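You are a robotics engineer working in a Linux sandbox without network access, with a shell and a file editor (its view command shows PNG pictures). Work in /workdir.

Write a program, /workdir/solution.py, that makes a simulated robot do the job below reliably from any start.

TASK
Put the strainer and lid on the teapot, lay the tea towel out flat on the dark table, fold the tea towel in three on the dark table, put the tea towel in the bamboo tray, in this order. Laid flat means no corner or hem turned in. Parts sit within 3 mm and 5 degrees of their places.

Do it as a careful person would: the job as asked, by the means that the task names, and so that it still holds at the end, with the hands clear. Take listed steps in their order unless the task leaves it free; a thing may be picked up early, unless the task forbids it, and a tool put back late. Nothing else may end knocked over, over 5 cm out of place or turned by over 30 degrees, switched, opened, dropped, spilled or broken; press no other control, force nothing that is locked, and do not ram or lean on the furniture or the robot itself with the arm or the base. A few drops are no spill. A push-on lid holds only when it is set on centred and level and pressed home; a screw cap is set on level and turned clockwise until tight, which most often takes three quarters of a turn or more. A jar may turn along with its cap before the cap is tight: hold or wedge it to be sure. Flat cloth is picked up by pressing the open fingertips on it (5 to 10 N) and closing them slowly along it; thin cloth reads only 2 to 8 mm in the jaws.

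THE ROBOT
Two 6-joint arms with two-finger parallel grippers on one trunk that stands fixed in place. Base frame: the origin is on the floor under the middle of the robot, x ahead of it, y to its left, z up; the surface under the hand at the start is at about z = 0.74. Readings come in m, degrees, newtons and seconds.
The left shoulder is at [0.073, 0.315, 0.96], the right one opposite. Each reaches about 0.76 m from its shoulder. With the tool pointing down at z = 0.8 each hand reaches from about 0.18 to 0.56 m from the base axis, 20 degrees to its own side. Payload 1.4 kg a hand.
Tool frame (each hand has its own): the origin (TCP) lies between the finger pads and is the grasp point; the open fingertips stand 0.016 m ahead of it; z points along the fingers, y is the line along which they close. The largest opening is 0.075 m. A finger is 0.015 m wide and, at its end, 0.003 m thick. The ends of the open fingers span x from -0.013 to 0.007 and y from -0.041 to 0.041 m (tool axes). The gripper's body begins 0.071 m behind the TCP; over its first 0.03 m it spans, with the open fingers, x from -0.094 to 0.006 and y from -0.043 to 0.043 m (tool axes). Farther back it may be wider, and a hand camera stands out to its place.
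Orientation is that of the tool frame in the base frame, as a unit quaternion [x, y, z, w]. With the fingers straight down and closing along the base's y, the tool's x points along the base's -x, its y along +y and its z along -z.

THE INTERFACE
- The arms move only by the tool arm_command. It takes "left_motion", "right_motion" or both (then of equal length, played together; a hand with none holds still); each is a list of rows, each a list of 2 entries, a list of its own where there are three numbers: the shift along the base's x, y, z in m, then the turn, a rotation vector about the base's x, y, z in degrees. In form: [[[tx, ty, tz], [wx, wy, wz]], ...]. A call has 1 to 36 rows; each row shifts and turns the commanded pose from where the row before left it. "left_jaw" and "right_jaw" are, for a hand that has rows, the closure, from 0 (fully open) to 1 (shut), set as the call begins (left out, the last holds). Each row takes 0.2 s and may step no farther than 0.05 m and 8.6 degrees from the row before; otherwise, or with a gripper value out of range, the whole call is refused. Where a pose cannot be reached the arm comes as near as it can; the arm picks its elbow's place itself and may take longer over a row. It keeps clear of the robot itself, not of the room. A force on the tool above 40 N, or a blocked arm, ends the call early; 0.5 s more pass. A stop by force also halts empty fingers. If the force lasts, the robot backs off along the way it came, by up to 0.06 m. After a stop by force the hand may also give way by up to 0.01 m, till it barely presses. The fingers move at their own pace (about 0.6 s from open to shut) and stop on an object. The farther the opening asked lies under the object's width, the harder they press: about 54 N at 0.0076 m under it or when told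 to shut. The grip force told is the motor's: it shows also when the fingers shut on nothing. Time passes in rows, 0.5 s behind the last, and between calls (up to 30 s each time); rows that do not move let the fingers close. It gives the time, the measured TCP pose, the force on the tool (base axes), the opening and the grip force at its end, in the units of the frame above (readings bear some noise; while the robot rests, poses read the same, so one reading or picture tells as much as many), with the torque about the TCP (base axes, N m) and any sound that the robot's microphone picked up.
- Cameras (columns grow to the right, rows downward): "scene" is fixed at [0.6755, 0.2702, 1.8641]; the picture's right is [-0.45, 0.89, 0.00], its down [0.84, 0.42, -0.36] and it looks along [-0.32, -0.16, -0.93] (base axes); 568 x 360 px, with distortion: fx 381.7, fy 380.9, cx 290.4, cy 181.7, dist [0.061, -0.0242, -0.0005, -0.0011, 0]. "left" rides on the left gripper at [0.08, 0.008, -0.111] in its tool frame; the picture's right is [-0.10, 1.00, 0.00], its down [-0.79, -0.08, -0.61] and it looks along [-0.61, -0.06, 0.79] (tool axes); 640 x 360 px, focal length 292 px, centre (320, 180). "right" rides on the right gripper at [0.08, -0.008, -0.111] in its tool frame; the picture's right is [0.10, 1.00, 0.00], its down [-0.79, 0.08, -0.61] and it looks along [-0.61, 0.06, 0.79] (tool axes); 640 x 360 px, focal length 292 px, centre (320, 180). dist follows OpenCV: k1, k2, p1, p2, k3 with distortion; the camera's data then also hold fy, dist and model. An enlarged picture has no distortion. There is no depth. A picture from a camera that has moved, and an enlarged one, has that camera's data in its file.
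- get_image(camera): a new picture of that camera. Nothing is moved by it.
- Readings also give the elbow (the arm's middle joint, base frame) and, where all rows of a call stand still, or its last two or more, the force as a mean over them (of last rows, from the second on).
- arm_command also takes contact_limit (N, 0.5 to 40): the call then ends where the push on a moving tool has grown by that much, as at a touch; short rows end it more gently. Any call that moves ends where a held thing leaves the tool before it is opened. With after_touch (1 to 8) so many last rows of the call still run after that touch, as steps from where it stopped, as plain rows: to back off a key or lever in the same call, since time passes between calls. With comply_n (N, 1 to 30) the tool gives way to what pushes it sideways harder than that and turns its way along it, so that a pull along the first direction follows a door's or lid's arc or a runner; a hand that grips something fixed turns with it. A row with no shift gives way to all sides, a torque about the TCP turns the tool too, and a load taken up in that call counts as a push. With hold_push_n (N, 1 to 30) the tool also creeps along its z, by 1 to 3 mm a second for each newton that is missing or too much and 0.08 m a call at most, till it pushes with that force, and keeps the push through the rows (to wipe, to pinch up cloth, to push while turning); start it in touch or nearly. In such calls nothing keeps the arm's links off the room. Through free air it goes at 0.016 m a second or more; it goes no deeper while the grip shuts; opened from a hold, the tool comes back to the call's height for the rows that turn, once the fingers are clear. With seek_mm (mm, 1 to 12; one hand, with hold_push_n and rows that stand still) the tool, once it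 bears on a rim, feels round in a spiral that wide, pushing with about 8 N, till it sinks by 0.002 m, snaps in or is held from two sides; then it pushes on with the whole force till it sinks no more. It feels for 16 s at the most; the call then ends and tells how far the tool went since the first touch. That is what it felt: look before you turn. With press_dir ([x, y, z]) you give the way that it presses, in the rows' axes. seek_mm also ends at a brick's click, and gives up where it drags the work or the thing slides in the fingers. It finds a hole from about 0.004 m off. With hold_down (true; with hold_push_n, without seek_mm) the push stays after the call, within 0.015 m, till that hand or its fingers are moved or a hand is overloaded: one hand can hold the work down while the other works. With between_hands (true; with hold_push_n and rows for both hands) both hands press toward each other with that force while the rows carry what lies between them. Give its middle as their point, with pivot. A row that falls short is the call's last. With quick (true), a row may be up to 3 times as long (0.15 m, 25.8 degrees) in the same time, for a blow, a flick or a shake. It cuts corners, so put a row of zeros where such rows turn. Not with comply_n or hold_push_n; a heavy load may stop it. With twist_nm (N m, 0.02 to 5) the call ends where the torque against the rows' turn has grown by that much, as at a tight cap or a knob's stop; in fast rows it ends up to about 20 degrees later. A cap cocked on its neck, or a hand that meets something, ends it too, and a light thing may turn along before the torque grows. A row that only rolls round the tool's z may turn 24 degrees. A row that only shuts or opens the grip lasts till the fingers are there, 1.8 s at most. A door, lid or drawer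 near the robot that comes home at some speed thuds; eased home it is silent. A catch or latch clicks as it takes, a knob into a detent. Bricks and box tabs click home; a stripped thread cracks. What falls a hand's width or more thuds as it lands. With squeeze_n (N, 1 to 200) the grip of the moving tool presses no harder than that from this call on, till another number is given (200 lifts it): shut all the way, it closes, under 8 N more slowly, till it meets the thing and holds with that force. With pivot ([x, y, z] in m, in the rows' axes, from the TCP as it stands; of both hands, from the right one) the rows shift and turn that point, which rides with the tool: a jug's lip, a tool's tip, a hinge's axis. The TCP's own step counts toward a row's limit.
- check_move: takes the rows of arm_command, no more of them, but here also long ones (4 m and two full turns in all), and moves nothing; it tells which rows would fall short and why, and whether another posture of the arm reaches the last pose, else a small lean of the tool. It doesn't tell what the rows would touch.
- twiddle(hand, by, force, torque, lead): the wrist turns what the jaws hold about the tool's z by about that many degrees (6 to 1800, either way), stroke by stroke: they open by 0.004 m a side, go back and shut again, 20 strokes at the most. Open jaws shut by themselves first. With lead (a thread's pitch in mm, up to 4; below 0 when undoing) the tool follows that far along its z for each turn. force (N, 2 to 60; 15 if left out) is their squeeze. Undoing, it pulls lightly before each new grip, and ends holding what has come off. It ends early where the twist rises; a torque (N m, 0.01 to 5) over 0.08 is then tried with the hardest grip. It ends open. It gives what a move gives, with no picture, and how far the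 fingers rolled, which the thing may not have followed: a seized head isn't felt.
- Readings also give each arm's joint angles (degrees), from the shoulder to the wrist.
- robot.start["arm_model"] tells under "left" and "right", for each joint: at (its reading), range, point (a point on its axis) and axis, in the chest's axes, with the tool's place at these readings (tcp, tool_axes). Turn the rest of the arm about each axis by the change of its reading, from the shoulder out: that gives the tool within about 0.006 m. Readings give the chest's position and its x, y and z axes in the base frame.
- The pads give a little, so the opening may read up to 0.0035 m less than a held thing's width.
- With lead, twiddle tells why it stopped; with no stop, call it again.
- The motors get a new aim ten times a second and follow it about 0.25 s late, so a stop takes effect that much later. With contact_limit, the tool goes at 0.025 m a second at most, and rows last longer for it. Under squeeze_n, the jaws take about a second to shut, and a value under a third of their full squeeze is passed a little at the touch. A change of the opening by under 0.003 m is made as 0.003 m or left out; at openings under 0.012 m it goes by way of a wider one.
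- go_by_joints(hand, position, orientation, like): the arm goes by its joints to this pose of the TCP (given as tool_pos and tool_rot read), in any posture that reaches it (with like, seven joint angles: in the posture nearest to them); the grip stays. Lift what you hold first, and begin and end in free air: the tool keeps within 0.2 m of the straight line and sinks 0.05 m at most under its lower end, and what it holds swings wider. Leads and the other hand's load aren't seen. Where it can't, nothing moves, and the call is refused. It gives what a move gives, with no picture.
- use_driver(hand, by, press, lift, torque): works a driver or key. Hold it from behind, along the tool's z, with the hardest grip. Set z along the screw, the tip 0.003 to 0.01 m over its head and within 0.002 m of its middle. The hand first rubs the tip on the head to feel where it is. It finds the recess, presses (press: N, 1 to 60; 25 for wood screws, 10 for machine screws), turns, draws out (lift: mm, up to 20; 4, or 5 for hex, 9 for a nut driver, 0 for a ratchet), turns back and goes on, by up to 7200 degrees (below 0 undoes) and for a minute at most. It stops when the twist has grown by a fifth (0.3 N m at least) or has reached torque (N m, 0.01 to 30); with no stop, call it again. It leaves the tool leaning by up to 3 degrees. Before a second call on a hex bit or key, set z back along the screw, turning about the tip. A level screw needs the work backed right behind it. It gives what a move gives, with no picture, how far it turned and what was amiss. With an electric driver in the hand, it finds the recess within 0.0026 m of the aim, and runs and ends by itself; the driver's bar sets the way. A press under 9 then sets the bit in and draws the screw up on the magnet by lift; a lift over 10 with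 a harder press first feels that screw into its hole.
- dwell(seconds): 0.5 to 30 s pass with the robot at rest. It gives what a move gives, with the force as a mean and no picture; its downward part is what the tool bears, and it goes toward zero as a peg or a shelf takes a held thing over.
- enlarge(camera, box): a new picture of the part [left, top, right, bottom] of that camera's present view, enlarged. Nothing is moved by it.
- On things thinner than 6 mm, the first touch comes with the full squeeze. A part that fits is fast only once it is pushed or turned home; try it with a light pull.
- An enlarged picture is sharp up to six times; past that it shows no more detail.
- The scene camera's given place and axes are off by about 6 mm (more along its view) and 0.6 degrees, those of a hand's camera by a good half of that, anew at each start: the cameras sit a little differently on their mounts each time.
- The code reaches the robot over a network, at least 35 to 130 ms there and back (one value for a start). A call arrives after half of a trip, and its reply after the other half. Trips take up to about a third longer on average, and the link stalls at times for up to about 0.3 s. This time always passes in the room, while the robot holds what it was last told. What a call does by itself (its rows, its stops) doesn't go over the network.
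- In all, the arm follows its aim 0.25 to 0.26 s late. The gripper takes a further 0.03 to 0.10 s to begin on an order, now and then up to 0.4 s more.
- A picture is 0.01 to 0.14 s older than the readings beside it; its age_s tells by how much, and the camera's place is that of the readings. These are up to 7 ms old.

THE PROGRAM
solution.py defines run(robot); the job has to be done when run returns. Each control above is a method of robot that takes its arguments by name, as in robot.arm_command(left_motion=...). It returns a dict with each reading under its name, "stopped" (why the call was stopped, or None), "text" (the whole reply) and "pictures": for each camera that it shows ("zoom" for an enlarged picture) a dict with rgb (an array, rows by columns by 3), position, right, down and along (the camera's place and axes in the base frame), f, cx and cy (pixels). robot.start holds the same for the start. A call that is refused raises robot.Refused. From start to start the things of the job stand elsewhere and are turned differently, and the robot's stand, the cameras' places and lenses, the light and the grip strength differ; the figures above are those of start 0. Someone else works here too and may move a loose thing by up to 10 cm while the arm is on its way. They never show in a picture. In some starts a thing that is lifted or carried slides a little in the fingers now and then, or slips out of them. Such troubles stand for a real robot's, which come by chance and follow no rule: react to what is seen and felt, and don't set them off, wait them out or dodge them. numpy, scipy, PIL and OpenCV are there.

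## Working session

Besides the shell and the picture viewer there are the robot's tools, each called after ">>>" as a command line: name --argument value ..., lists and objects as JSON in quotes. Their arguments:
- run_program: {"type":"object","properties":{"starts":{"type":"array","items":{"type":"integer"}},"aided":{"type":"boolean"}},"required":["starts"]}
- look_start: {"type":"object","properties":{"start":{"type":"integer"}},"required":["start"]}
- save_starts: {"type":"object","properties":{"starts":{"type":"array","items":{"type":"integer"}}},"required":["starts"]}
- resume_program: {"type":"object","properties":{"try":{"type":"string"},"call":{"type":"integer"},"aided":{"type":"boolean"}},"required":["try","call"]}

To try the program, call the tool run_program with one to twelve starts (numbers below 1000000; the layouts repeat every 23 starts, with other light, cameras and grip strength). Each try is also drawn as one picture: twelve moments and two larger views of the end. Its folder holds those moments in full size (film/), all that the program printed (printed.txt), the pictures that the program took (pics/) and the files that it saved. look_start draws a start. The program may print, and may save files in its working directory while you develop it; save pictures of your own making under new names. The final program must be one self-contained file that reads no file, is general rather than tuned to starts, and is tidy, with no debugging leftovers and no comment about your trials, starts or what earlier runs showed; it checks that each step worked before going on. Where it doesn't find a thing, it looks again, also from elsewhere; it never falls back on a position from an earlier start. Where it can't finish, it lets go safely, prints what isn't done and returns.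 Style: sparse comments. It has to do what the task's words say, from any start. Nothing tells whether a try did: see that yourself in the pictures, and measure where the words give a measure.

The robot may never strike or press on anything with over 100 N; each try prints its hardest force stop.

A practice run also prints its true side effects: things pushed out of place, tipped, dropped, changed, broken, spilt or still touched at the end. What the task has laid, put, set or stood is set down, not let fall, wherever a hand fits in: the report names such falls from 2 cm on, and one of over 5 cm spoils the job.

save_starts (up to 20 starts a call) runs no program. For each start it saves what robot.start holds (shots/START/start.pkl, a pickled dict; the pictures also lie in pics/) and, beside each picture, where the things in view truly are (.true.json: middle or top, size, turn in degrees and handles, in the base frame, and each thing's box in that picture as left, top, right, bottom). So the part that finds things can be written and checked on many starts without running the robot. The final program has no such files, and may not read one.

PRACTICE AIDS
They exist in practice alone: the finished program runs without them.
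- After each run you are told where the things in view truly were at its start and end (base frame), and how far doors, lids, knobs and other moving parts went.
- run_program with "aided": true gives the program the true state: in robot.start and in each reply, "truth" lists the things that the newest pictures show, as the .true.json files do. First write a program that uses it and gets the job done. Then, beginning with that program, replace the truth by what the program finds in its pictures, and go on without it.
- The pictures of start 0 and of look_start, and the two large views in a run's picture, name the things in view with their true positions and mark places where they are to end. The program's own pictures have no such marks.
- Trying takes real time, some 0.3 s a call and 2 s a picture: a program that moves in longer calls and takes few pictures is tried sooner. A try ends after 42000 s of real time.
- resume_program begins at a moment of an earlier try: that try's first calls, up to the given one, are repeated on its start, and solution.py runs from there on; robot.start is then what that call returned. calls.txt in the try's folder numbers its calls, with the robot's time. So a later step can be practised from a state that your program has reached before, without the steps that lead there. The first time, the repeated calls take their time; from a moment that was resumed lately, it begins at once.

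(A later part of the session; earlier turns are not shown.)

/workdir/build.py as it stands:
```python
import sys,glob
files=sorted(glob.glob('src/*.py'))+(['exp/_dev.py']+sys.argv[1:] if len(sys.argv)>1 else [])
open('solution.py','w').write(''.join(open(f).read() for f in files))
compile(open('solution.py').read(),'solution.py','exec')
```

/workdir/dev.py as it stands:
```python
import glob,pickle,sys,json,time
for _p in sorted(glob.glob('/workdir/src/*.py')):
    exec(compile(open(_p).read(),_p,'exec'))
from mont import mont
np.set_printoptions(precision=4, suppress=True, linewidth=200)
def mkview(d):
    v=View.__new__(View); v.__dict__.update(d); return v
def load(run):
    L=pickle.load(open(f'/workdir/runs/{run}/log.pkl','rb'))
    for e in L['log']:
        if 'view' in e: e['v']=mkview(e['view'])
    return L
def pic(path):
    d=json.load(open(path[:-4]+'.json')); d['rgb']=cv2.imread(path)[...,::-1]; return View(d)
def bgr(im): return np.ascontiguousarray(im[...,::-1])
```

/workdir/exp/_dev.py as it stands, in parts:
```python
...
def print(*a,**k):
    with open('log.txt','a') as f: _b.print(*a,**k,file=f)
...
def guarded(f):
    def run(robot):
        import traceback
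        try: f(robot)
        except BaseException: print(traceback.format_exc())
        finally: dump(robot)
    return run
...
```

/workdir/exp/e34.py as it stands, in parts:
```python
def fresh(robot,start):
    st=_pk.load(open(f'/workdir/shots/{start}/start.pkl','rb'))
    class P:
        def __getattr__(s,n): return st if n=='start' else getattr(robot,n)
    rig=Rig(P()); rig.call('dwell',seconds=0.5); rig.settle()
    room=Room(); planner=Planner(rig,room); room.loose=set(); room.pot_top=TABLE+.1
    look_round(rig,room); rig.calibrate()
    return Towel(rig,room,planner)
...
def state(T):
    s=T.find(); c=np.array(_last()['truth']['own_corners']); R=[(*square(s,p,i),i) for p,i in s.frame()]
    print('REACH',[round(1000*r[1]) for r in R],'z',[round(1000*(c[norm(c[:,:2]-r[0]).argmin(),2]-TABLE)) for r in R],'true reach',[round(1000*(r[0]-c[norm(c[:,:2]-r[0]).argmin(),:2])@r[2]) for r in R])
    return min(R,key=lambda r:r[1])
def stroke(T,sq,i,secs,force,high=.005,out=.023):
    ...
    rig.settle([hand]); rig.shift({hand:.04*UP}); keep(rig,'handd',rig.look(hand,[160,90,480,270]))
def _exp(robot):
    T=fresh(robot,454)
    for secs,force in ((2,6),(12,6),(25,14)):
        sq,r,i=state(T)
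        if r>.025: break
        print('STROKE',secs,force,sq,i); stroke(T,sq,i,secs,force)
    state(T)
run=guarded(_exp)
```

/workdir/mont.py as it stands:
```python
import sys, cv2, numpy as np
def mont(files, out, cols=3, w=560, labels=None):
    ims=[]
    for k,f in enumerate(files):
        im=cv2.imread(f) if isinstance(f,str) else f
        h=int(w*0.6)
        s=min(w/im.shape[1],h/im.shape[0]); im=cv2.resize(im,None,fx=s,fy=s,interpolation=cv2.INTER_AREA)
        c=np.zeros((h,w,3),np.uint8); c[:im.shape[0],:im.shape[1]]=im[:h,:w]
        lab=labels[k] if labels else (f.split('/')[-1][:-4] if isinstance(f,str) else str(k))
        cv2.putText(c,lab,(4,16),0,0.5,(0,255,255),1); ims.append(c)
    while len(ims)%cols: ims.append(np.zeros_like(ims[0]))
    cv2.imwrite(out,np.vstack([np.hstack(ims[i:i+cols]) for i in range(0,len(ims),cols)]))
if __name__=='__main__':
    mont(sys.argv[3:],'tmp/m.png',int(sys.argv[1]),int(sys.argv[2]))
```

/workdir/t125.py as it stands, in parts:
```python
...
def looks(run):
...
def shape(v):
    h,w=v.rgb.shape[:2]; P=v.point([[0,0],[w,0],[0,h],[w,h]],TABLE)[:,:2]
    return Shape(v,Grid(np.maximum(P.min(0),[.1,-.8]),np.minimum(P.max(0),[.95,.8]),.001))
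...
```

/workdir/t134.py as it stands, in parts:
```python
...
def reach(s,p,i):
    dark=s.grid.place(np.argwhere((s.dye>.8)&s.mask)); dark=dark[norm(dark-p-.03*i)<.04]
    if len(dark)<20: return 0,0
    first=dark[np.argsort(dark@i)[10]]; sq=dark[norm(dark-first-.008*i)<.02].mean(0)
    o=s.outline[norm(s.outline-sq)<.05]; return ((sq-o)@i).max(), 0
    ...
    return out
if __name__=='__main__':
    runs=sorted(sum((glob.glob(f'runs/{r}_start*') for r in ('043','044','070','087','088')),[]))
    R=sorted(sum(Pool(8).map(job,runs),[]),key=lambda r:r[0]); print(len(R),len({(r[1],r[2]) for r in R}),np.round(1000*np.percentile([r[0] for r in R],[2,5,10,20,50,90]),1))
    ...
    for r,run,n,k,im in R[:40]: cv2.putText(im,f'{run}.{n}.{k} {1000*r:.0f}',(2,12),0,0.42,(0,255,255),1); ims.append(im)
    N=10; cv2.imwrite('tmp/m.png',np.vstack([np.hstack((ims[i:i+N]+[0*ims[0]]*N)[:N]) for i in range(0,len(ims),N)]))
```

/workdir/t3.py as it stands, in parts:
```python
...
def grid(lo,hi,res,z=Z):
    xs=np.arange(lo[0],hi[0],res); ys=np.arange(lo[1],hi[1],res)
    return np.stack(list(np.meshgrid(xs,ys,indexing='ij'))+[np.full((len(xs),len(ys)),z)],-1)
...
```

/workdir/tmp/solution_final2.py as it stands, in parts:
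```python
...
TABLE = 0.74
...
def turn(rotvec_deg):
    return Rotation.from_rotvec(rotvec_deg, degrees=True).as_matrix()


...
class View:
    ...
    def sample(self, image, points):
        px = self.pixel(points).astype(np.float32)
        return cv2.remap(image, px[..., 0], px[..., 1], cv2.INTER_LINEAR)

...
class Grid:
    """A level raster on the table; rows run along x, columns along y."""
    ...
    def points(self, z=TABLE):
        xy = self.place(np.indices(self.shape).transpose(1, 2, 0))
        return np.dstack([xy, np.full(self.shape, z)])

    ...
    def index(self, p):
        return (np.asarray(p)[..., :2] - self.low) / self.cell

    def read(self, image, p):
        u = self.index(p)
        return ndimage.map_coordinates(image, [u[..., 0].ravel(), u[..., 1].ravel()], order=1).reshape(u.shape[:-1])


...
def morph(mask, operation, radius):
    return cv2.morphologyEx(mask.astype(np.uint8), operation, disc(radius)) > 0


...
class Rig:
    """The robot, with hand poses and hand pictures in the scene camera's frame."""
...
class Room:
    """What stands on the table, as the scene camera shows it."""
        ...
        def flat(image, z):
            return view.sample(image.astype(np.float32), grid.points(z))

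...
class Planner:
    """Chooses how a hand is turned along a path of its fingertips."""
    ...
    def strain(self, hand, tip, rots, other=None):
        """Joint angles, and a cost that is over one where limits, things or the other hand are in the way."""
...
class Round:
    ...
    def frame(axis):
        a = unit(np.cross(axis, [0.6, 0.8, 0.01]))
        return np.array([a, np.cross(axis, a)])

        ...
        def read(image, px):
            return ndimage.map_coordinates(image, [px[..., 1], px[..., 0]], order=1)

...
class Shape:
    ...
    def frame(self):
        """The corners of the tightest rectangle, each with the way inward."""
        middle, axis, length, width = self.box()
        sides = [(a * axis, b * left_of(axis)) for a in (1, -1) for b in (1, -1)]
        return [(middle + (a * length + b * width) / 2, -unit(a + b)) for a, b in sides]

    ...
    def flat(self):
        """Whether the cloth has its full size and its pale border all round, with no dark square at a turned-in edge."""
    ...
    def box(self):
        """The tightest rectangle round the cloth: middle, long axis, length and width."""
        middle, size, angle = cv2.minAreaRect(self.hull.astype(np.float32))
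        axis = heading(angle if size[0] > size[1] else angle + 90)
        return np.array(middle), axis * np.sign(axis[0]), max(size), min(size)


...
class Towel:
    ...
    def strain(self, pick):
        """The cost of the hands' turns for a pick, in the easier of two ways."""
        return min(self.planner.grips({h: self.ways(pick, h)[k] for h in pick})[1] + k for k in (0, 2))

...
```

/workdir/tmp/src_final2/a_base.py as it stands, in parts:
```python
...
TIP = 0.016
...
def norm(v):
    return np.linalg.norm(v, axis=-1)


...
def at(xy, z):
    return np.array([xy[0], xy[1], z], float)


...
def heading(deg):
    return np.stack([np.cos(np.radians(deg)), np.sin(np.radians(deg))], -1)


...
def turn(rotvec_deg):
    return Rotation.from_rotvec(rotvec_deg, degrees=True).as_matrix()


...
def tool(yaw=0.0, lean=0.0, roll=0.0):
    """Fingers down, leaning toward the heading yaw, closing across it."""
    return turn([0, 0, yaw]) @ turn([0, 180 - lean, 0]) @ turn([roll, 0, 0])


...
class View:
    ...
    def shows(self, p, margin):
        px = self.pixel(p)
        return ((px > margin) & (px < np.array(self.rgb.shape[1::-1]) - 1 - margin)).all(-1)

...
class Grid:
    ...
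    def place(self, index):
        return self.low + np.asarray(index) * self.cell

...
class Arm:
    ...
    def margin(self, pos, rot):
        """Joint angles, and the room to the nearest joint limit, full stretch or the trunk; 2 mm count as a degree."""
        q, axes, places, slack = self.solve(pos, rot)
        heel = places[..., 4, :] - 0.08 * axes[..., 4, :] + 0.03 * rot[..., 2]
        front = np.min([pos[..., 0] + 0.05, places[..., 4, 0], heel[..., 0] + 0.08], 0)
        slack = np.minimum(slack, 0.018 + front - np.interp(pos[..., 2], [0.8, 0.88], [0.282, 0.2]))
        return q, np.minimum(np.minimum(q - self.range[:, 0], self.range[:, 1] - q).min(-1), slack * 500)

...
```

>>> resume_program --try "088_start454" --call 110 --aided true

```text
start 454: the program ran to its end; ended at 245 s after 53 calls; force stops 0; side effects: none; picture: runs/091_start454/film.png
truly, at the start (base frame, m): teapot middle [0.545, 0.22, 0.778], turned -47.0 degrees; tea strainer middle [0.376, 0.296, 0.77], turned 120.0 degrees; teapot lid middle [0.362, 0.073, 0.757], turned -111.0 degrees; tea towel middle [0.465, -0.115, 0.76], its own corners [[0.465, -0.004, 0.741], [0.42, -0.078, 0.741], [0.516, -0.252, 0.741], [0.501, -0.137, 0.785]], 18% lying open; dark table top [0.585, -0.1, 0.74], turned -90.0 degrees; towel tray top [0.51, -0.46, 0.746], turned -90.0 degrees; bamboo tray middle [0.51, -0.46, 0.751], turned -90.0 degrees
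truly, at the end (base frame, m): teapot middle [0.545, 0.22, 0.778], turned -47.0 degrees; tea strainer middle [0.545, 0.22, 0.796], turned 110.0 degrees; teapot lid middle [0.546, 0.22, 0.836], turned -81.0 degrees; tea towel middle [0.547, -0.095, 0.741], its own corners [[0.753, 0.059, 0.742], [0.761, -0.232, 0.747], [0.345, -0.254, 0.744], [0.339, 0.039, 0.752]], 99% lying open; dark table top [0.585, -0.1, 0.74], turned -90.0 degrees; towel tray top [0.51, -0.46, 0.746], turned -90.0 degrees; bamboo tray middle [0.51, -0.46, 0.751], turned -90.0 degrees
```

```bash
cd /workdir; python3 build.py; cut -c1-200 runs/090_start454/log.txt; cat > t135.py <<'E'
from dev import *
L=load(sys.argv[1]); ims=[]
for e in L['log']:
    if e['tag'].startswith('hand'): im=cv2.resize(bgr(e['v'].rgb),(400,225))
    elif e['tag']=='look':
        c=np.array(e['truth']['own_corners'])[:,:2]; v=e['v']
        im=np.zeros((225,400,3),np.uint8); q=[bgr(v.sample(v.rgb,Grid(p-.035,p+.04,.00065).points(TABLE+.003)))[:112,:112] for p in c]
        im[:224,:224]=np.vstack([np.hstack(q[:2]),np.hstack(q[2:])])
    else: continue
    cv2.putText(im,e['tag'],(2,14),0,.5,(0,255,255),1); ims.append(im)
N=5; cv2.imwrite('tmp/m.png',np.vstack([np.hstack((ims[i:i+N]+[0*ims[0]]*N)[:N]) for i in range(0,len(ims),N)]))
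E
python3 t135.py 090_start454
```

```text
cut: runs/090_start454/log.txt: No such file or directory
Traceback (most recent call last):
  File "/workdir/t135.py", line 2, in <module>
    L=load(sys.argv[1]); ims=[]
  File "/workdir/dev.py", line 9, in load
    L=pickle.load(open(f'/workdir/runs/{run}/log.pkl','rb'))
                  ~~~~^^^^^^^^^^^^^^^^^^^^^^^^^^^^^^^^^^^^^
FileNotFoundError: [Errno 2] No such file or directory: '/workdir/runs/090_start454/log.pkl'
```

View /workdir/tmp/m.png

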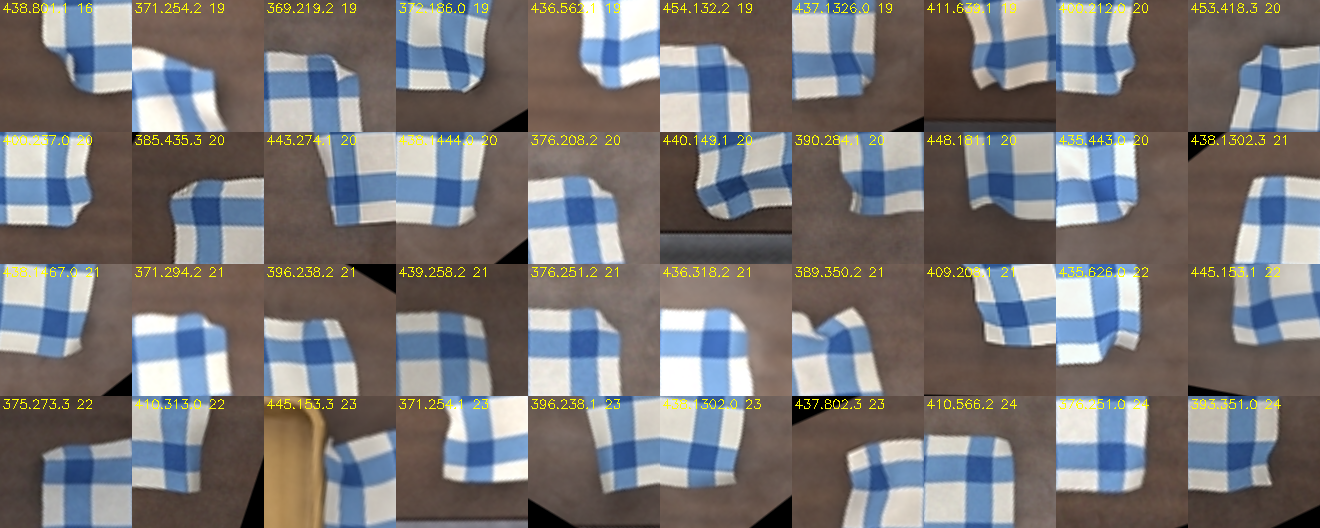

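```bash
cd /workdir; cut -c1-200 runs/091_start454/log.txt; python3 t135.py 091_start454
```

```text
LOOK 0 t=184 real=372 call=21 area=0.121 box=[0.42  0.303] flat=True ready
    truth [[0.766, 0.047, 0.742], [0.778, -0.235, 0.747], [0.362, -0.269, 0.743], [0.36, 0.015, 0.752]] open 0.97 top 0.752
REACH [29, 29, 19, 29] z [2, 7, 12, 3] true reach [28, 21, 21, 32]
STROKE 2 6 [0.3794 0.0051] [ 0.7345 -0.6786]
[low] t=195.4  | l: [0.383 0.001 0.744] F=[ 5. -5. -1.] w=3.0
[out] t=197.1  | l: [0.365 0.021 0.74 ] F=[ 2. -4. -1.] w=3.0
[held] t=201.5  | l: [0.365 0.021 0.739] F=[ 2. -4. 10.] w=3.0
LOOK 1 t=210 real=426 call=36 area=0.123 box=[0.421 0.302] flat=True ready
    truth [[0.755, 0.058, 0.742], [0.765, -0.234, 0.747], [0.349, -0.258, 0.744], [0.347, 0.028, 0.752]] open 0.99 top 0.752
REACH [29, 29, 20, 29] z [2, 7, 12, 4] true reach [28, 21, 22, 32]
STROKE 12 6 [0.367  0.0175] [ 0.7325 -0.6808]
[low] t=219.8  | l: [0.371 0.014 0.746] F=[-0. -1.  1.] w=3.0
[out] t=221.4  | l: [0.352 0.035 0.741] F=[ 4. -4. -2.] w=3.0
[held] t=235.8  | l: [0.351 0.035 0.738] F=[ 0. -1. 11.] w=3.0
LOOK 2 t=244 real=511 call=51 area=0.123 box=[0.42  0.303] flat=True ready
    truth [[0.753, 0.059, 0.742], [0.761, -0.232, 0.747], [0.345, -0.254, 0.744], [0.339, 0.039, 0.752]] open 0.99 top 0.752
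REACH [29, 29, 26, 29] z [2, 7, 12, 4] true reach [28, 21, 31, 32]
LOOK 3 t=244 real=512 call=53 area=0.123 box=[0.421 0.303] flat=True ready
    truth [[0.753, 0.059, 0.742], [0.761, -0.232, 0.747], [0.345, -0.254, 0.744], [0.339, 0.039, 0.752]] open 0.99 top 0.752
REACH [29, 29, 26, 29] z [2, 7, 12, 4] true reach [27, 21, 31, 32]
```

View /workdir/tmp/m.png

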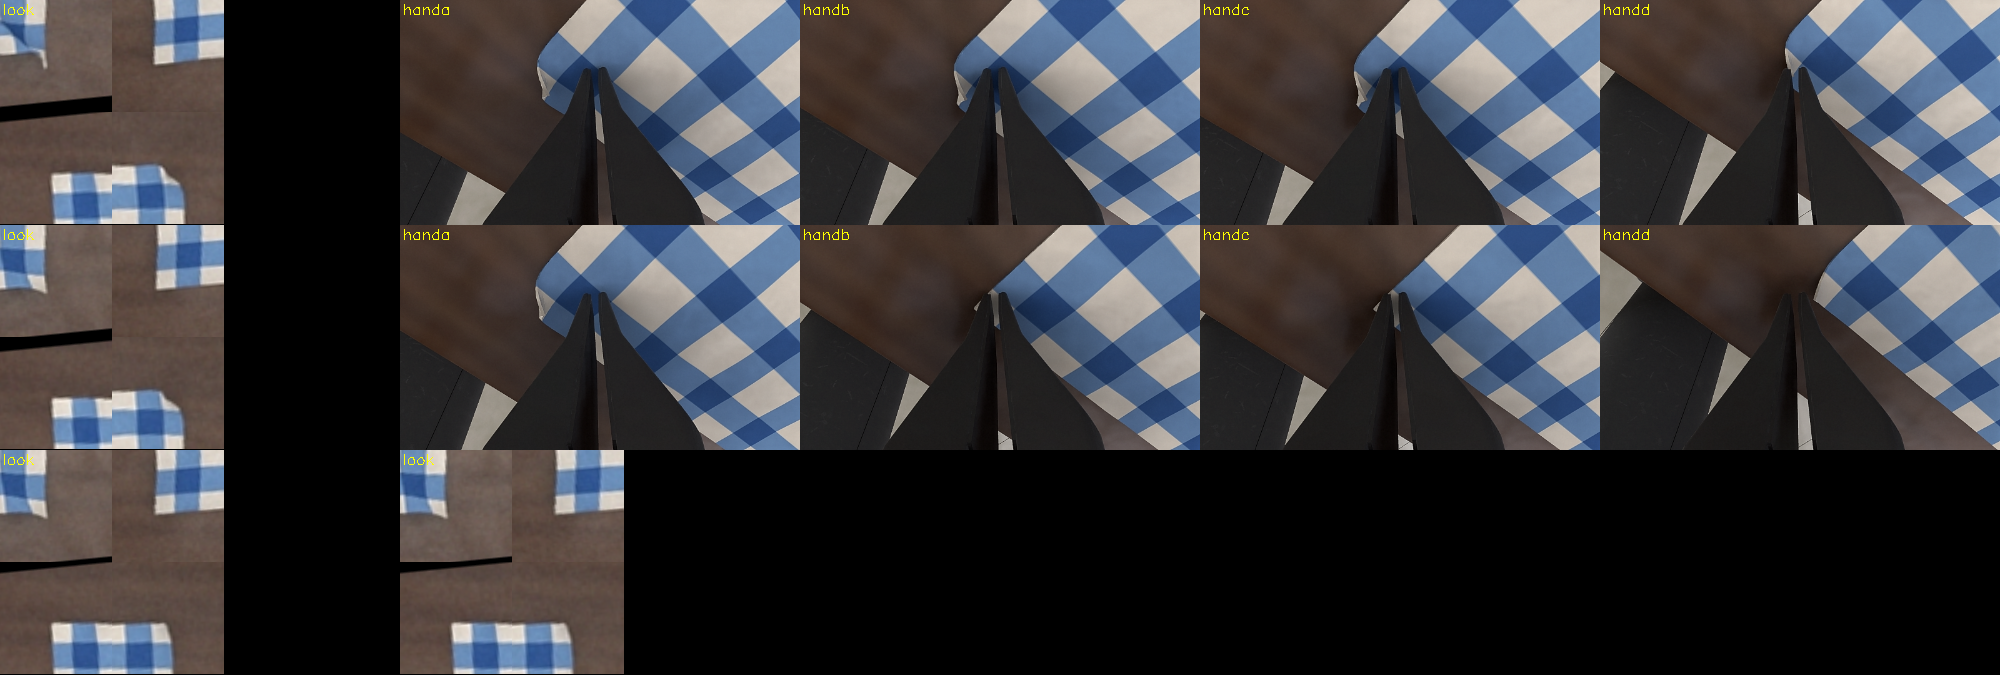

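```bash
cd /workdir; python3 - <<'E'
s=open('exp/e34.py').read()
s=s[:s.index('def _exp')].replace("    return min(R,key=lambda r:r[1])","    return R")
open('exp/_iron.py','w').write(s)
open('exp/e35.py','w').write('''def _exp(robot):
    T=fresh(robot,454)
    for secs,force,high in ((.5,6,.009),(3,6,.009),(8,6,.009),(20,6,.009)):
        sq,r,i=state(T)[2]
        print('STROKE',secs,force,sq,i); stroke(T,sq,i,secs,force,high)
    state(T)
run=guarded(_exp)
''')
E
python3 build.py exp/_iron.py exp/e35.py
```

```text
(no output)
```

>>> resume_program --try "088_start454" --call 110 --aided true

```text
start 454: the program ran to its end; ended at 305 s after 81 calls; force stops 0; side effects: none; picture: runs/092_start454/film.png
truly, at the start (base frame, m): teapot middle [0.545, 0.22, 0.778], turned -47.0 degrees; tea strainer middle [0.376, 0.296, 0.77], turned 120.0 degrees; teapot lid middle [0.362, 0.073, 0.757], turned -111.0 degrees; tea towel middle [0.465, -0.115, 0.76], its own corners [[0.465, -0.004, 0.741], [0.42, -0.078, 0.741], [0.516, -0.252, 0.741], [0.501, -0.137, 0.785]], 18% lying open; dark table top [0.585, -0.1, 0.74], turned -90.0 degrees; towel tray top [0.51, -0.46, 0.746], turned -90.0 degrees; bamboo tray middle [0.51, -0.46, 0.751], turned -90.0 degrees
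truly, at the end (base frame, m): teapot middle [0.545, 0.22, 0.778], turned -47.0 degrees; tea strainer middle [0.545, 0.22, 0.796], turned 110.0 degrees; teapot lid middle [0.546, 0.22, 0.836], turned -81.0 degrees; tea towel middle [0.561, -0.106, 0.741], its own corners [[0.766, 0.047, 0.742], [0.778, -0.235, 0.747], [0.362, -0.269, 0.743], [0.353, 0.023, 0.752]], 97% lying open; dark table top [0.585, -0.1, 0.74], turned -90.0 degrees; towel tray top [0.51, -0.46, 0.746], turned -90.0 degrees; bamboo tray middle [0.51, -0.46, 0.751], turned -90.0 degrees
```

```bash
cd /workdir; python3 build.py; R=$(ls runs | tail -1); echo $R; grep -v "truth\|LOOK" runs/$R/log.txt | cut -c1-200; python3 t135.py $R
```

```text
092_start454
REACH [29, 29, 19, 29] z [2, 7, 12, 3] true reach [28, 21, 21, 32]
STROKE 0.5 6 [0.3796 0.0051] [ 0.7335 -0.6797]
[low] t=193.0  | l: [0.383 0.001 0.749] F=[-1. -0.  1.] w=3.0
[out] t=194.6  | l: [0.361 0.024 0.742] F=[ 5. -5. -2.] w=3.0
[held] t=197.7  | l: [0.362 0.025 0.738] F=[ 2. -3. 11.] w=3.0
REACH [29, 29, 25, 29] z [2, 7, 11, 3] true reach [28, 21, 30, 32]
STROKE 3 6 [0.3792 0.0054] [ 0.7364 -0.6765]
[low] t=216.1  | l: [0.385 0.002 0.749] F=[ 1. -1.  1.] w=3.0
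[out] t=217.7  | l: [0.362 0.025 0.744] F=[ 3. -4. -1.] w=3.0
[held] t=223.3  | l: [0.362 0.026 0.739] F=[ 2. -3. 11.] w=3.0
REACH [29, 29, 26, 29] z [2, 7, 11, 3] true reach [28, 21, 31, 32]
STROKE 8 6 [0.3791 0.0051] [ 0.7345 -0.6786]
[low] t=241.4  | l: [0.382 0.003 0.748] F=[-3.  3.  2.] w=3.0
[out] t=243.2  | l: [0.362 0.023 0.744] F=[ 6. -7. -3.] w=3.0
[held] t=253.8  | l: [0.362 0.024 0.739] F=[ 2. -3. 10.] w=3.0
REACH [29, 29, 25, 29] z [2, 7, 11, 3] true reach [28, 21, 31, 32]
STROKE 20 6 [0.379  0.0053] [ 0.7335 -0.6797]
[low] t=272.2  | l: [0.382 0.003 0.748] F=[-8.  8.  2.] w=3.0
[out] t=273.9  | l: [0.363 0.024 0.745] F=[ 5. -7. -3.] w=3.0
[held] t=296.5  | l: [0.362 0.025 0.739] F=[ 2. -3. 10.] w=3.0
REACH [29, 29, 25, 29] z [2, 7, 12, 3] true reach [28, 21, 31, 32]
```

View /workdir/tmp/m.png

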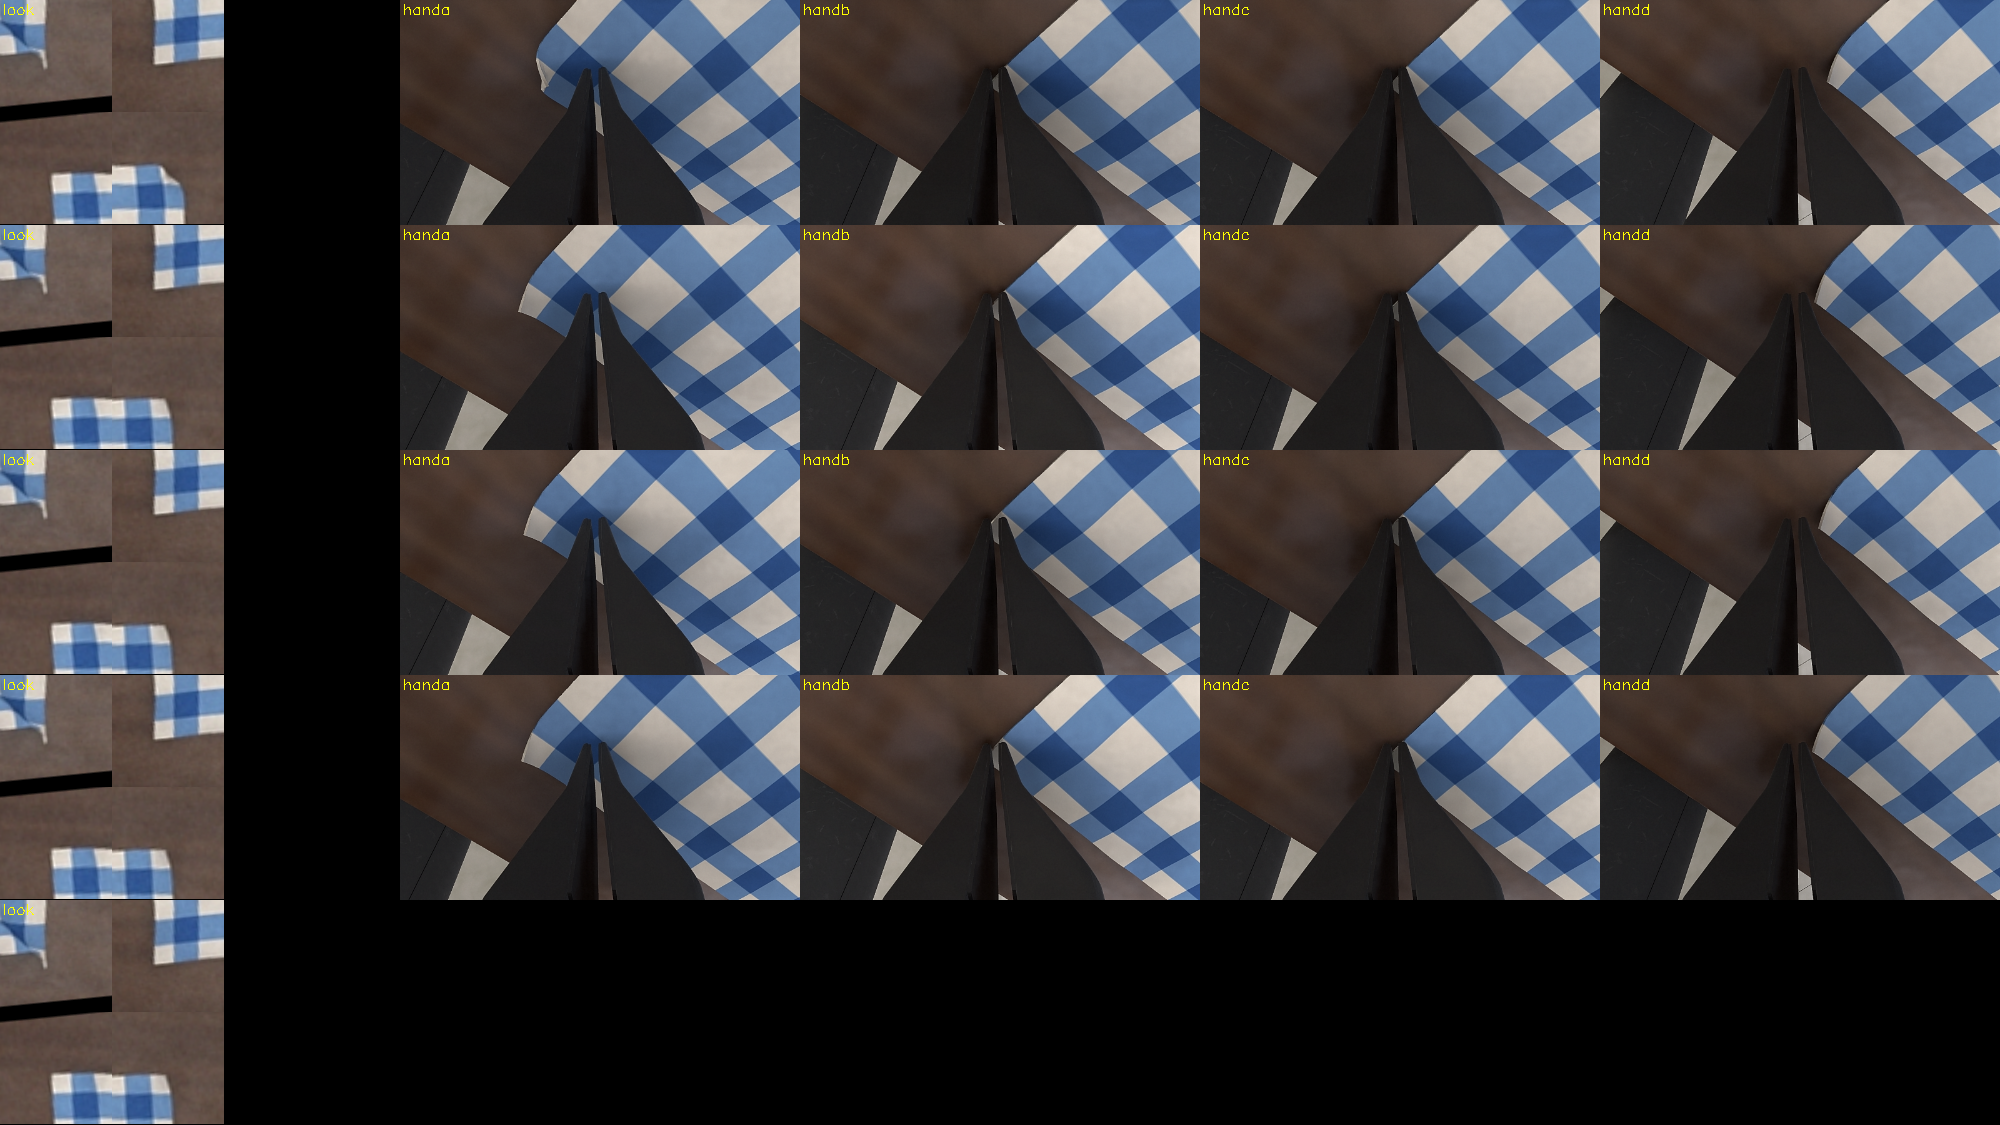

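```bash
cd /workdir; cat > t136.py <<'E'
# faulty corners of the first three rejected near-flat looks of each run
from t125 import *
from multiprocessing import Pool
from t134 import reach
def job(run):
    out=[]; cnt=0
    try: Ls=looks(run)
    except Exception: return out
    for n,v in Ls:
        s=shape(v)
        if s.area>.11 and s.box()[1][0]>.9 and s.box()[0][0]>.47 and not s.flat():
            cnt+=1
            if cnt>2: break
            dark=(s.dye>.8)&s.mask&~morph(s.mask,cv2.MORPH_ERODE,5); D=s.grid.place(np.argwhere(dark))
            for k,(p,i) in enumerate(s.frame()):
                if not v.shows(np.array([at(p,TABLE)]),6).all(): continue
                r=reach(s,p,i)[0]; g=norm(s.outline-p).min()
                if r<.0215 or g>.022 or (norm(D-p)<.07).sum()>5:
                    out.append((k>1,run[-3:],n,k,p,bgr(v.sample(v.rgb,Grid(p+.04*i-.06,p+.04*i+.06,.0008).points(TABLE+.003)))[:148,:148].copy()))
    return out
if __name__=='__main__':
    runs=sorted(sum((glob.glob(f'runs/{r}_start*') for r in ('043','044','070','087','088')),[]))
    R=sorted(sum(Pool(2).map(job,runs),[]),key=lambda r:r[0]); print(len(R),len({(r[1],r[2]) for r in R}),len({r[1] for r in R}),'far',sum(not r[0] for r in R))
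    ims=[]
    for r,run,n,k,p,im in R[:84]: cv2.putText(im,f'{run}.{n}.{k} {p[0]:.2f}',(2,12),0,0.42,(0,255,255),1); ims.append(im)
    N=12; cv2.imwrite('tmp/m.png',np.vstack([np.hstack((ims[i:i+N]+[0*ims[0]]*N)[:N]) for i in range(0,len(ims),N)]))
E
time python3 t136.py; sed -n 1,211p src/a_base.py | grep -n "class Arm" -A75
```

```text
39 32 22 far 19
152:class Arm:
153-    """Closed-form kinematics, with the dimensions taken from the robot's arm model."""
154-
155-    STIFFNESS = np.array([80, 80, 80, 20, 20, 20])
156-
157-    def __init__(self, model, chest):
158-        p = np.array(model["point"]) + chest
159-        axis = np.array(model["axis"])
160-        axes = np.array(model["tool_axes"]).T
161-        self.base = p[0, :2]
162-        self.side = np.sign(axis[0, 2])
163-        self.shoulder = np.array([norm(p[1, :2] - p[0, :2]), p[1, 2]])
164-        self.upper, self.fore = norm(p[3] - p[1]), norm(p[4] - p[3])
165-        centre = p[5] + axis[5] * ((p[6] - p[5]) @ axis[5])
166-        self.link = norm(centre - p[4])
167-        self.wrist = axes.T @ (centre - np.array(model["tcp"]) - chest)
168-        bend = np.degrees(np.arccos(unit(p[3] - p[1]) @ unit(p[4] - p[3])))
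169-        self.kink = model["at"][3] - bend
170-        self.range = np.array(model["range"])[[0, 1, 3, 4, 5, 6]]
171-        self.range[2, 0] = -180
172-
173-    def solve(self, pos, rot):
174-        """For one pose or many: joint angles, the joints' axes and places, and the reach to spare."""
175-        x, y, z = np.moveaxis(rot, -1, 0)
176-        w = pos + rot @ self.wrist
177-        out = unit((w - at(self.base, 0)) * [1, 1, 0])
178-        across = np.cross(UP, out)
179-        pitch = np.arctan2(dot(z, out), z[..., 2]) % (2 * np.pi)
180-
181-        def pitched(angle):
182-            return np.sin(angle)[..., None] * out + np.cos(angle)[..., None] * UP
183-
184-        shoulder = at(self.base, self.shoulder[1]) + out * self.shoulder[0]
185-        d = w - self.link * pitched(pitch) - shoulder
186-        c = np.clip((dot(d, d) - self.upper ** 2 - self.fore ** 2) / (2 * self.upper * self.fore), -1, 1)
187-        bend = np.arccos(c)
188-        lift = np.arctan2(dot(d, out), d[..., 2]) - np.arctan2(self.fore * np.sin(bend), self.upper + self.fore * c)
189-        hinge = pitched(pitch - np.pi / 2)
190-        q = np.degrees(np.stack([self.side * np.arctan2(out[..., 1], out[..., 0]), lift, bend, pitch - lift - bend,
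191-                                 np.arccos(np.clip(-dot(z, across), -1, 1)),
192-                                 np.arctan2(dot(y, hinge), -dot(x, hinge))], -1))
193-        q[..., 2:4] += [self.kink, -self.kink]
194-        axes = np.stack([0 * z + UP, across, across, across, hinge, z], -2)
195-        foot = 0 * w + at(self.base, 0)
196-        places = np.stack([foot, shoulder, shoulder + self.upper * pitched(lift), shoulder + d, w, w], -2)
197-        return q, axes, places, self.upper + self.fore - norm(d)
198-
199-    def margin(self, pos, rot):
200-        """Joint angles, and the room to the nearest joint limit, full stretch or the trunk; 2 mm count as a degree."""
201-        q, axes, places, slack = self.solve(pos, rot)
202-        heel = places[..., 4, :] - 0.08 * axes[..., 4, :] + 0.03 * rot[..., 2]
203-        front = np.min([pos[..., 0] + 0.05, places[..., 4, 0], heel[..., 0] + 0.08], 0)
204-        slack = np.minimum(slack, 0.018 + front - np.interp(pos[..., 2], [0.8, 0.88], [0.282, 0.2]))
205-        return q, np.minimum(np.minimum(q - self.range[:, 0], self.range[:, 1] - q).min(-1), slack * 500)
206-
207-    def give(self, pos, rot, force):
208-        """How far the soft joints let the fingertips yield to a force on them."""
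209-        _, axes, places, _ = self.solve(pos, rot)
210-        lever = np.cross(axes, pos + TIP * rot[:, 2] - places)
211-        return lever.T @ (lever @ force / self.STIFFNESS)
real	0m39.013s
user	1m7.167s
sys	0m3.209s
```

View /workdir/tmp/m.png

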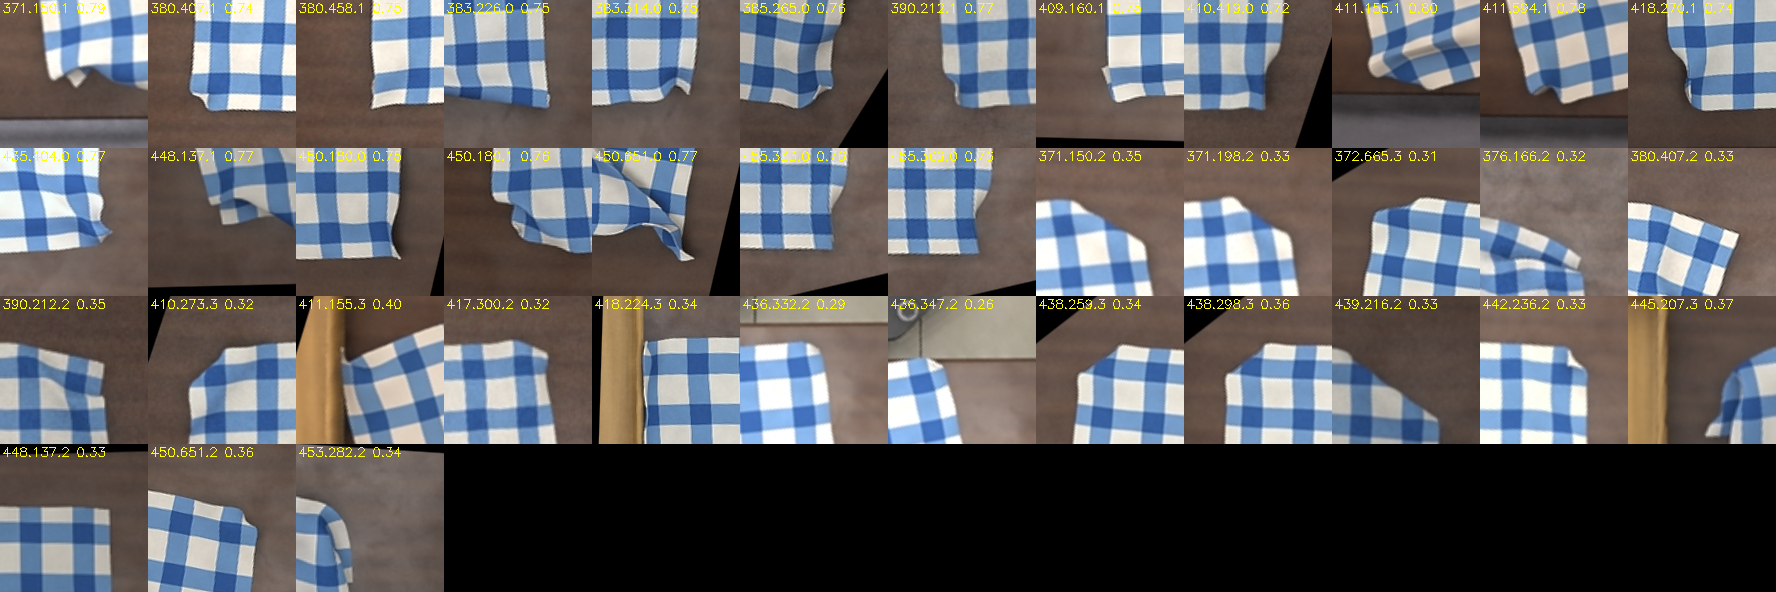

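```bash
cd /workdir; cat > t137.py <<'E'
from dev import *
st=pickle.load(open('shots/454/start.pkl','rb'))
class P:
    start=st
rig=Rig(P()); room=Room(); room.near,room.far,room.ends=.285,.885,np.array([-.7,.5]); room.tray=(np.array([.51,-.6]),np.array([1.,0]),np.array([.19,.12])); room.pot=np.array([.5,.6]); room.loose=set()
pl=Planner(rig,room); h='left'; arm=rig.arms[h]
A=[(side,lean,spin) for side in (-30,-15,0,15,30) for lean in range(0,80,4) for spin in range(-180,180,15)]
rots=np.array([tool(side,lean)@turn([0,0,spin]) for side,lean,spin in A])
for R in np.arange(.56,.76,.015):
    tip=at(arm.base+R*heading(-15),TABLE+.004); r=turn([0,0,-15])@rots
    q,c=pl.strain(h,tip,r); k=c.argmin(); pos=tip-TIP*r[k][:,2]; body=pos+pl.BODY[:,:3]@r[k].T
    print(f'{R:.3f} cost {c[k]:.2f}',A[k],'margin %.1f'%arm.margin(pos,r[k])[1],'gap %.3f'%(body[:,2]-TABLE-pl.BODY[:,3]).min(),q[k].round())
E
python3 t137.py; grep -n "def tool" -A6 src/a_base.py; grep -n "def over" -A4 src/a_base.py
cat > t138.py <<'E'
from t125 import *
for run in sorted(glob.glob('runs/08[78]_start*')):
    for n,v in looks(run)[::-1]:
        s=shape(v)
        if s.area>.108 and .39<s.box()[2]<.45 and s.box()[3]<.33:
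            F=s.frame(); print(run[-3:],[p.round(2).tolist() for p,i in F],'R',[round(min(norm(p-[.073,y]) for y in (.315,-.315)),2) for p,i in F[:2]]); break
E
python3 t138.py
```

```text
0.560 cost 0.00 (-30, 12, -135) margin 13.9 gap 0.035 [  8.  68.  52.  51.  83. -99.]
0.575 cost 0.00 (-30, 16, -135) margin 13.4 gap 0.032 [  8.  69.  51.  47.  80. -99.]
0.590 cost 0.00 (-30, 16, 75) margin 9.1 gap 0.036 [ 17.  71.  44.  50.  83. 102.]
0.605 cost 0.00 (-30, 20, 75) margin 9.3 gap 0.033 [ 16.  71.  45.  46.  81. 102.]
0.620 cost 0.00 (-30, 24, 75) margin 9.4 gap 0.031 [ 16.  72.  45.  42.  78. 102.]
0.635 cost 0.00 (-30, 28, 75) margin 9.2 gap 0.028 [ 15.  73.  45.  38.  76. 102.]
0.650 cost 0.00 (-30, 36, 60) margin 10.8 gap 0.026 [14. 73. 47. 28. 72. 86.]
0.665 cost 0.00 (-30, 40, 60) margin 9.9 gap 0.024 [13. 75. 46. 24. 70. 85.]
0.680 cost 0.00 (-30, 48, 45) margin 10.2 gap 0.022 [12. 76. 46. 15. 66. 69.]
0.695 cost 0.00 (-15, 48, 60) margin 10.6 gap 0.017 [16. 77. 47.  9. 79. 70.]
0.710 cost 0.10 (15, 52, -60) margin 8.9 gap 0.014 [ 15.  80.  44.   5. 102. -69.]
0.725 cost 0.48 (15, 56, -60) margin 6.5 gap 0.011 [ 15.  83.  40.   2. 102. -68.]
0.740 cost 2.03 (15, 60, -60) margin 3.5 gap 0.007 [ 15.  88.  33.  -0. 103. -68.]
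0.755 cost 4.83 (15, 60, -60) margin -3.9 gap 0.007 [ 15.  97.  14.  10. 103. -68.]
79:def tool(yaw=0.0, lean=0.0, roll=0.0):
80-    """Fingers down, leaning toward the heading yaw, closing across it."""
81-    return turn([0, 0, yaw]) @ turn([0, 180 - lean, 0]) @ turn([roll, 0, 0])
82-
83-
84-def tilted(tilt, yaw):
85-    return at(np.sin(np.radians(tilt)) * heading(yaw), np.cos(np.radians(tilt)))
62:def over(value, limit, scale):
63-    """A cost that is zero up to the limit and one a scale beyond it."""
64-    return (np.maximum(0, (value - limit) / scale)) ** 2
65-
66-
437 [[0.73, 0.2], [0.75, -0.1], [0.32, 0.17], [0.34, -0.13]] R [np.float64(0.67), np.float64(0.71)]
438 [[0.75, 0.0], [0.73, -0.3], [0.34, 0.03], [0.32, -0.27]] R [np.float64(0.75), np.float64(0.66)]
439 [[0.74, 0.16], [0.75, -0.14], [0.32, 0.16], [0.33, -0.14]] R [np.float64(0.69), np.float64(0.7)]
440 [[0.75, 0.08], [0.78, -0.22], [0.34, 0.03], [0.37, -0.26]] R [np.float64(0.72), np.float64(0.72)]
441 [[0.77, 0.06], [0.73, -0.24], [0.36, 0.12], [0.32, -0.18]] R [np.float64(0.75), np.float64(0.67)]
442 [[0.72, 0.14], [0.73, -0.16], [0.3, 0.12], [0.32, -0.18]] R [np.float64(0.67), np.float64(0.68)]
443 [[0.73, 0.1], [0.74, -0.2], [0.31, 0.07], [0.32, -0.23]] R [np.float64(0.69), np.float64(0.68)]
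444 [[0.77, 0.16], [0.77, -0.13], [0.35, 0.17], [0.35, -0.13]] R [np.float64(0.72), np.float64(0.72)]
445 [[0.75, 0.11], [0.75, -0.19], [0.33, 0.11], [0.34, -0.19]] R [np.float64(0.71), np.float64(0.69)]
446 [[0.74, 0.16], [0.75, -0.14], [0.32, 0.15], [0.33, -0.15]] R [np.float64(0.68), np.float64(0.7)]
447 [[0.73, 0.18], [0.73, -0.12], [0.31, 0.18], [0.31, -0.12]] R [np.float64(0.67), np.float64(0.69)]
448 [[0.75, 0.16], [0.76, -0.14], [0.33, 0.14], [0.35, -0.15]] R [np.float64(0.69), np.float64(0.71)]
449 [[0.75, 0.15], [0.76, -0.15], [0.33, 0.14], [0.34, -0.16]] R [np.float64(0.7), np.float64(0.7)]
450 [[0.75, 0.18], [0.76, -0.12], [0.34, 0.17], [0.35, -0.13]] R [np.float64(0.69), np.float64(0.71)]
452 [[0.72, -0.02], [0.78, -0.31], [0.31, -0.09], [0.36, -0.39]] R [np.float64(0.72), np.float64(0.7)]
453 [[0.76, 0.15], [0.74, -0.15], [0.34, 0.17], [0.32, -0.13]] R [np.float64(0.7), np.float64(0.69)]
454 [[0.77, 0.05], [0.79, -0.26], [0.35, 0.03], [0.37, -0.27]] R [np.float64(0.75), np.float64(0.71)]
455 [[0.76, 0.16], [0.77, -0.14], [0.34, 0.14], [0.36, -0.16]] R [np.float64(0.71), np.float64(0.72)]
456 [[0.72, 0.15], [0.72, -0.15], [0.3, 0.15], [0.3, -0.15]] R [np.float64(0.67), np.float64(0.67)]
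457 [[0.73, -0.03], [0.78, -0.33], [0.32, -0.1], [0.37, -0.4]] R [np.float64(0.72), np.float64(0.71)]
458 [[0.72, 0.04], [0.77, -0.25], [0.31, -0.03], [0.36, -0.32]] R [np.float64(0.7), np.float64(0.7)]
459 [[0.75, 0.13], [0.75, -0.17], [0.33, 0.13], [0.33, -0.17]] R [np.float64(0.7), np.float64(0.69)]
460 [[0.74, 0.15], [0.74, -0.15], [0.33, 0.14], [0.33, -0.15]] R [np.float64(0.69), np.float64(0.69)]
```

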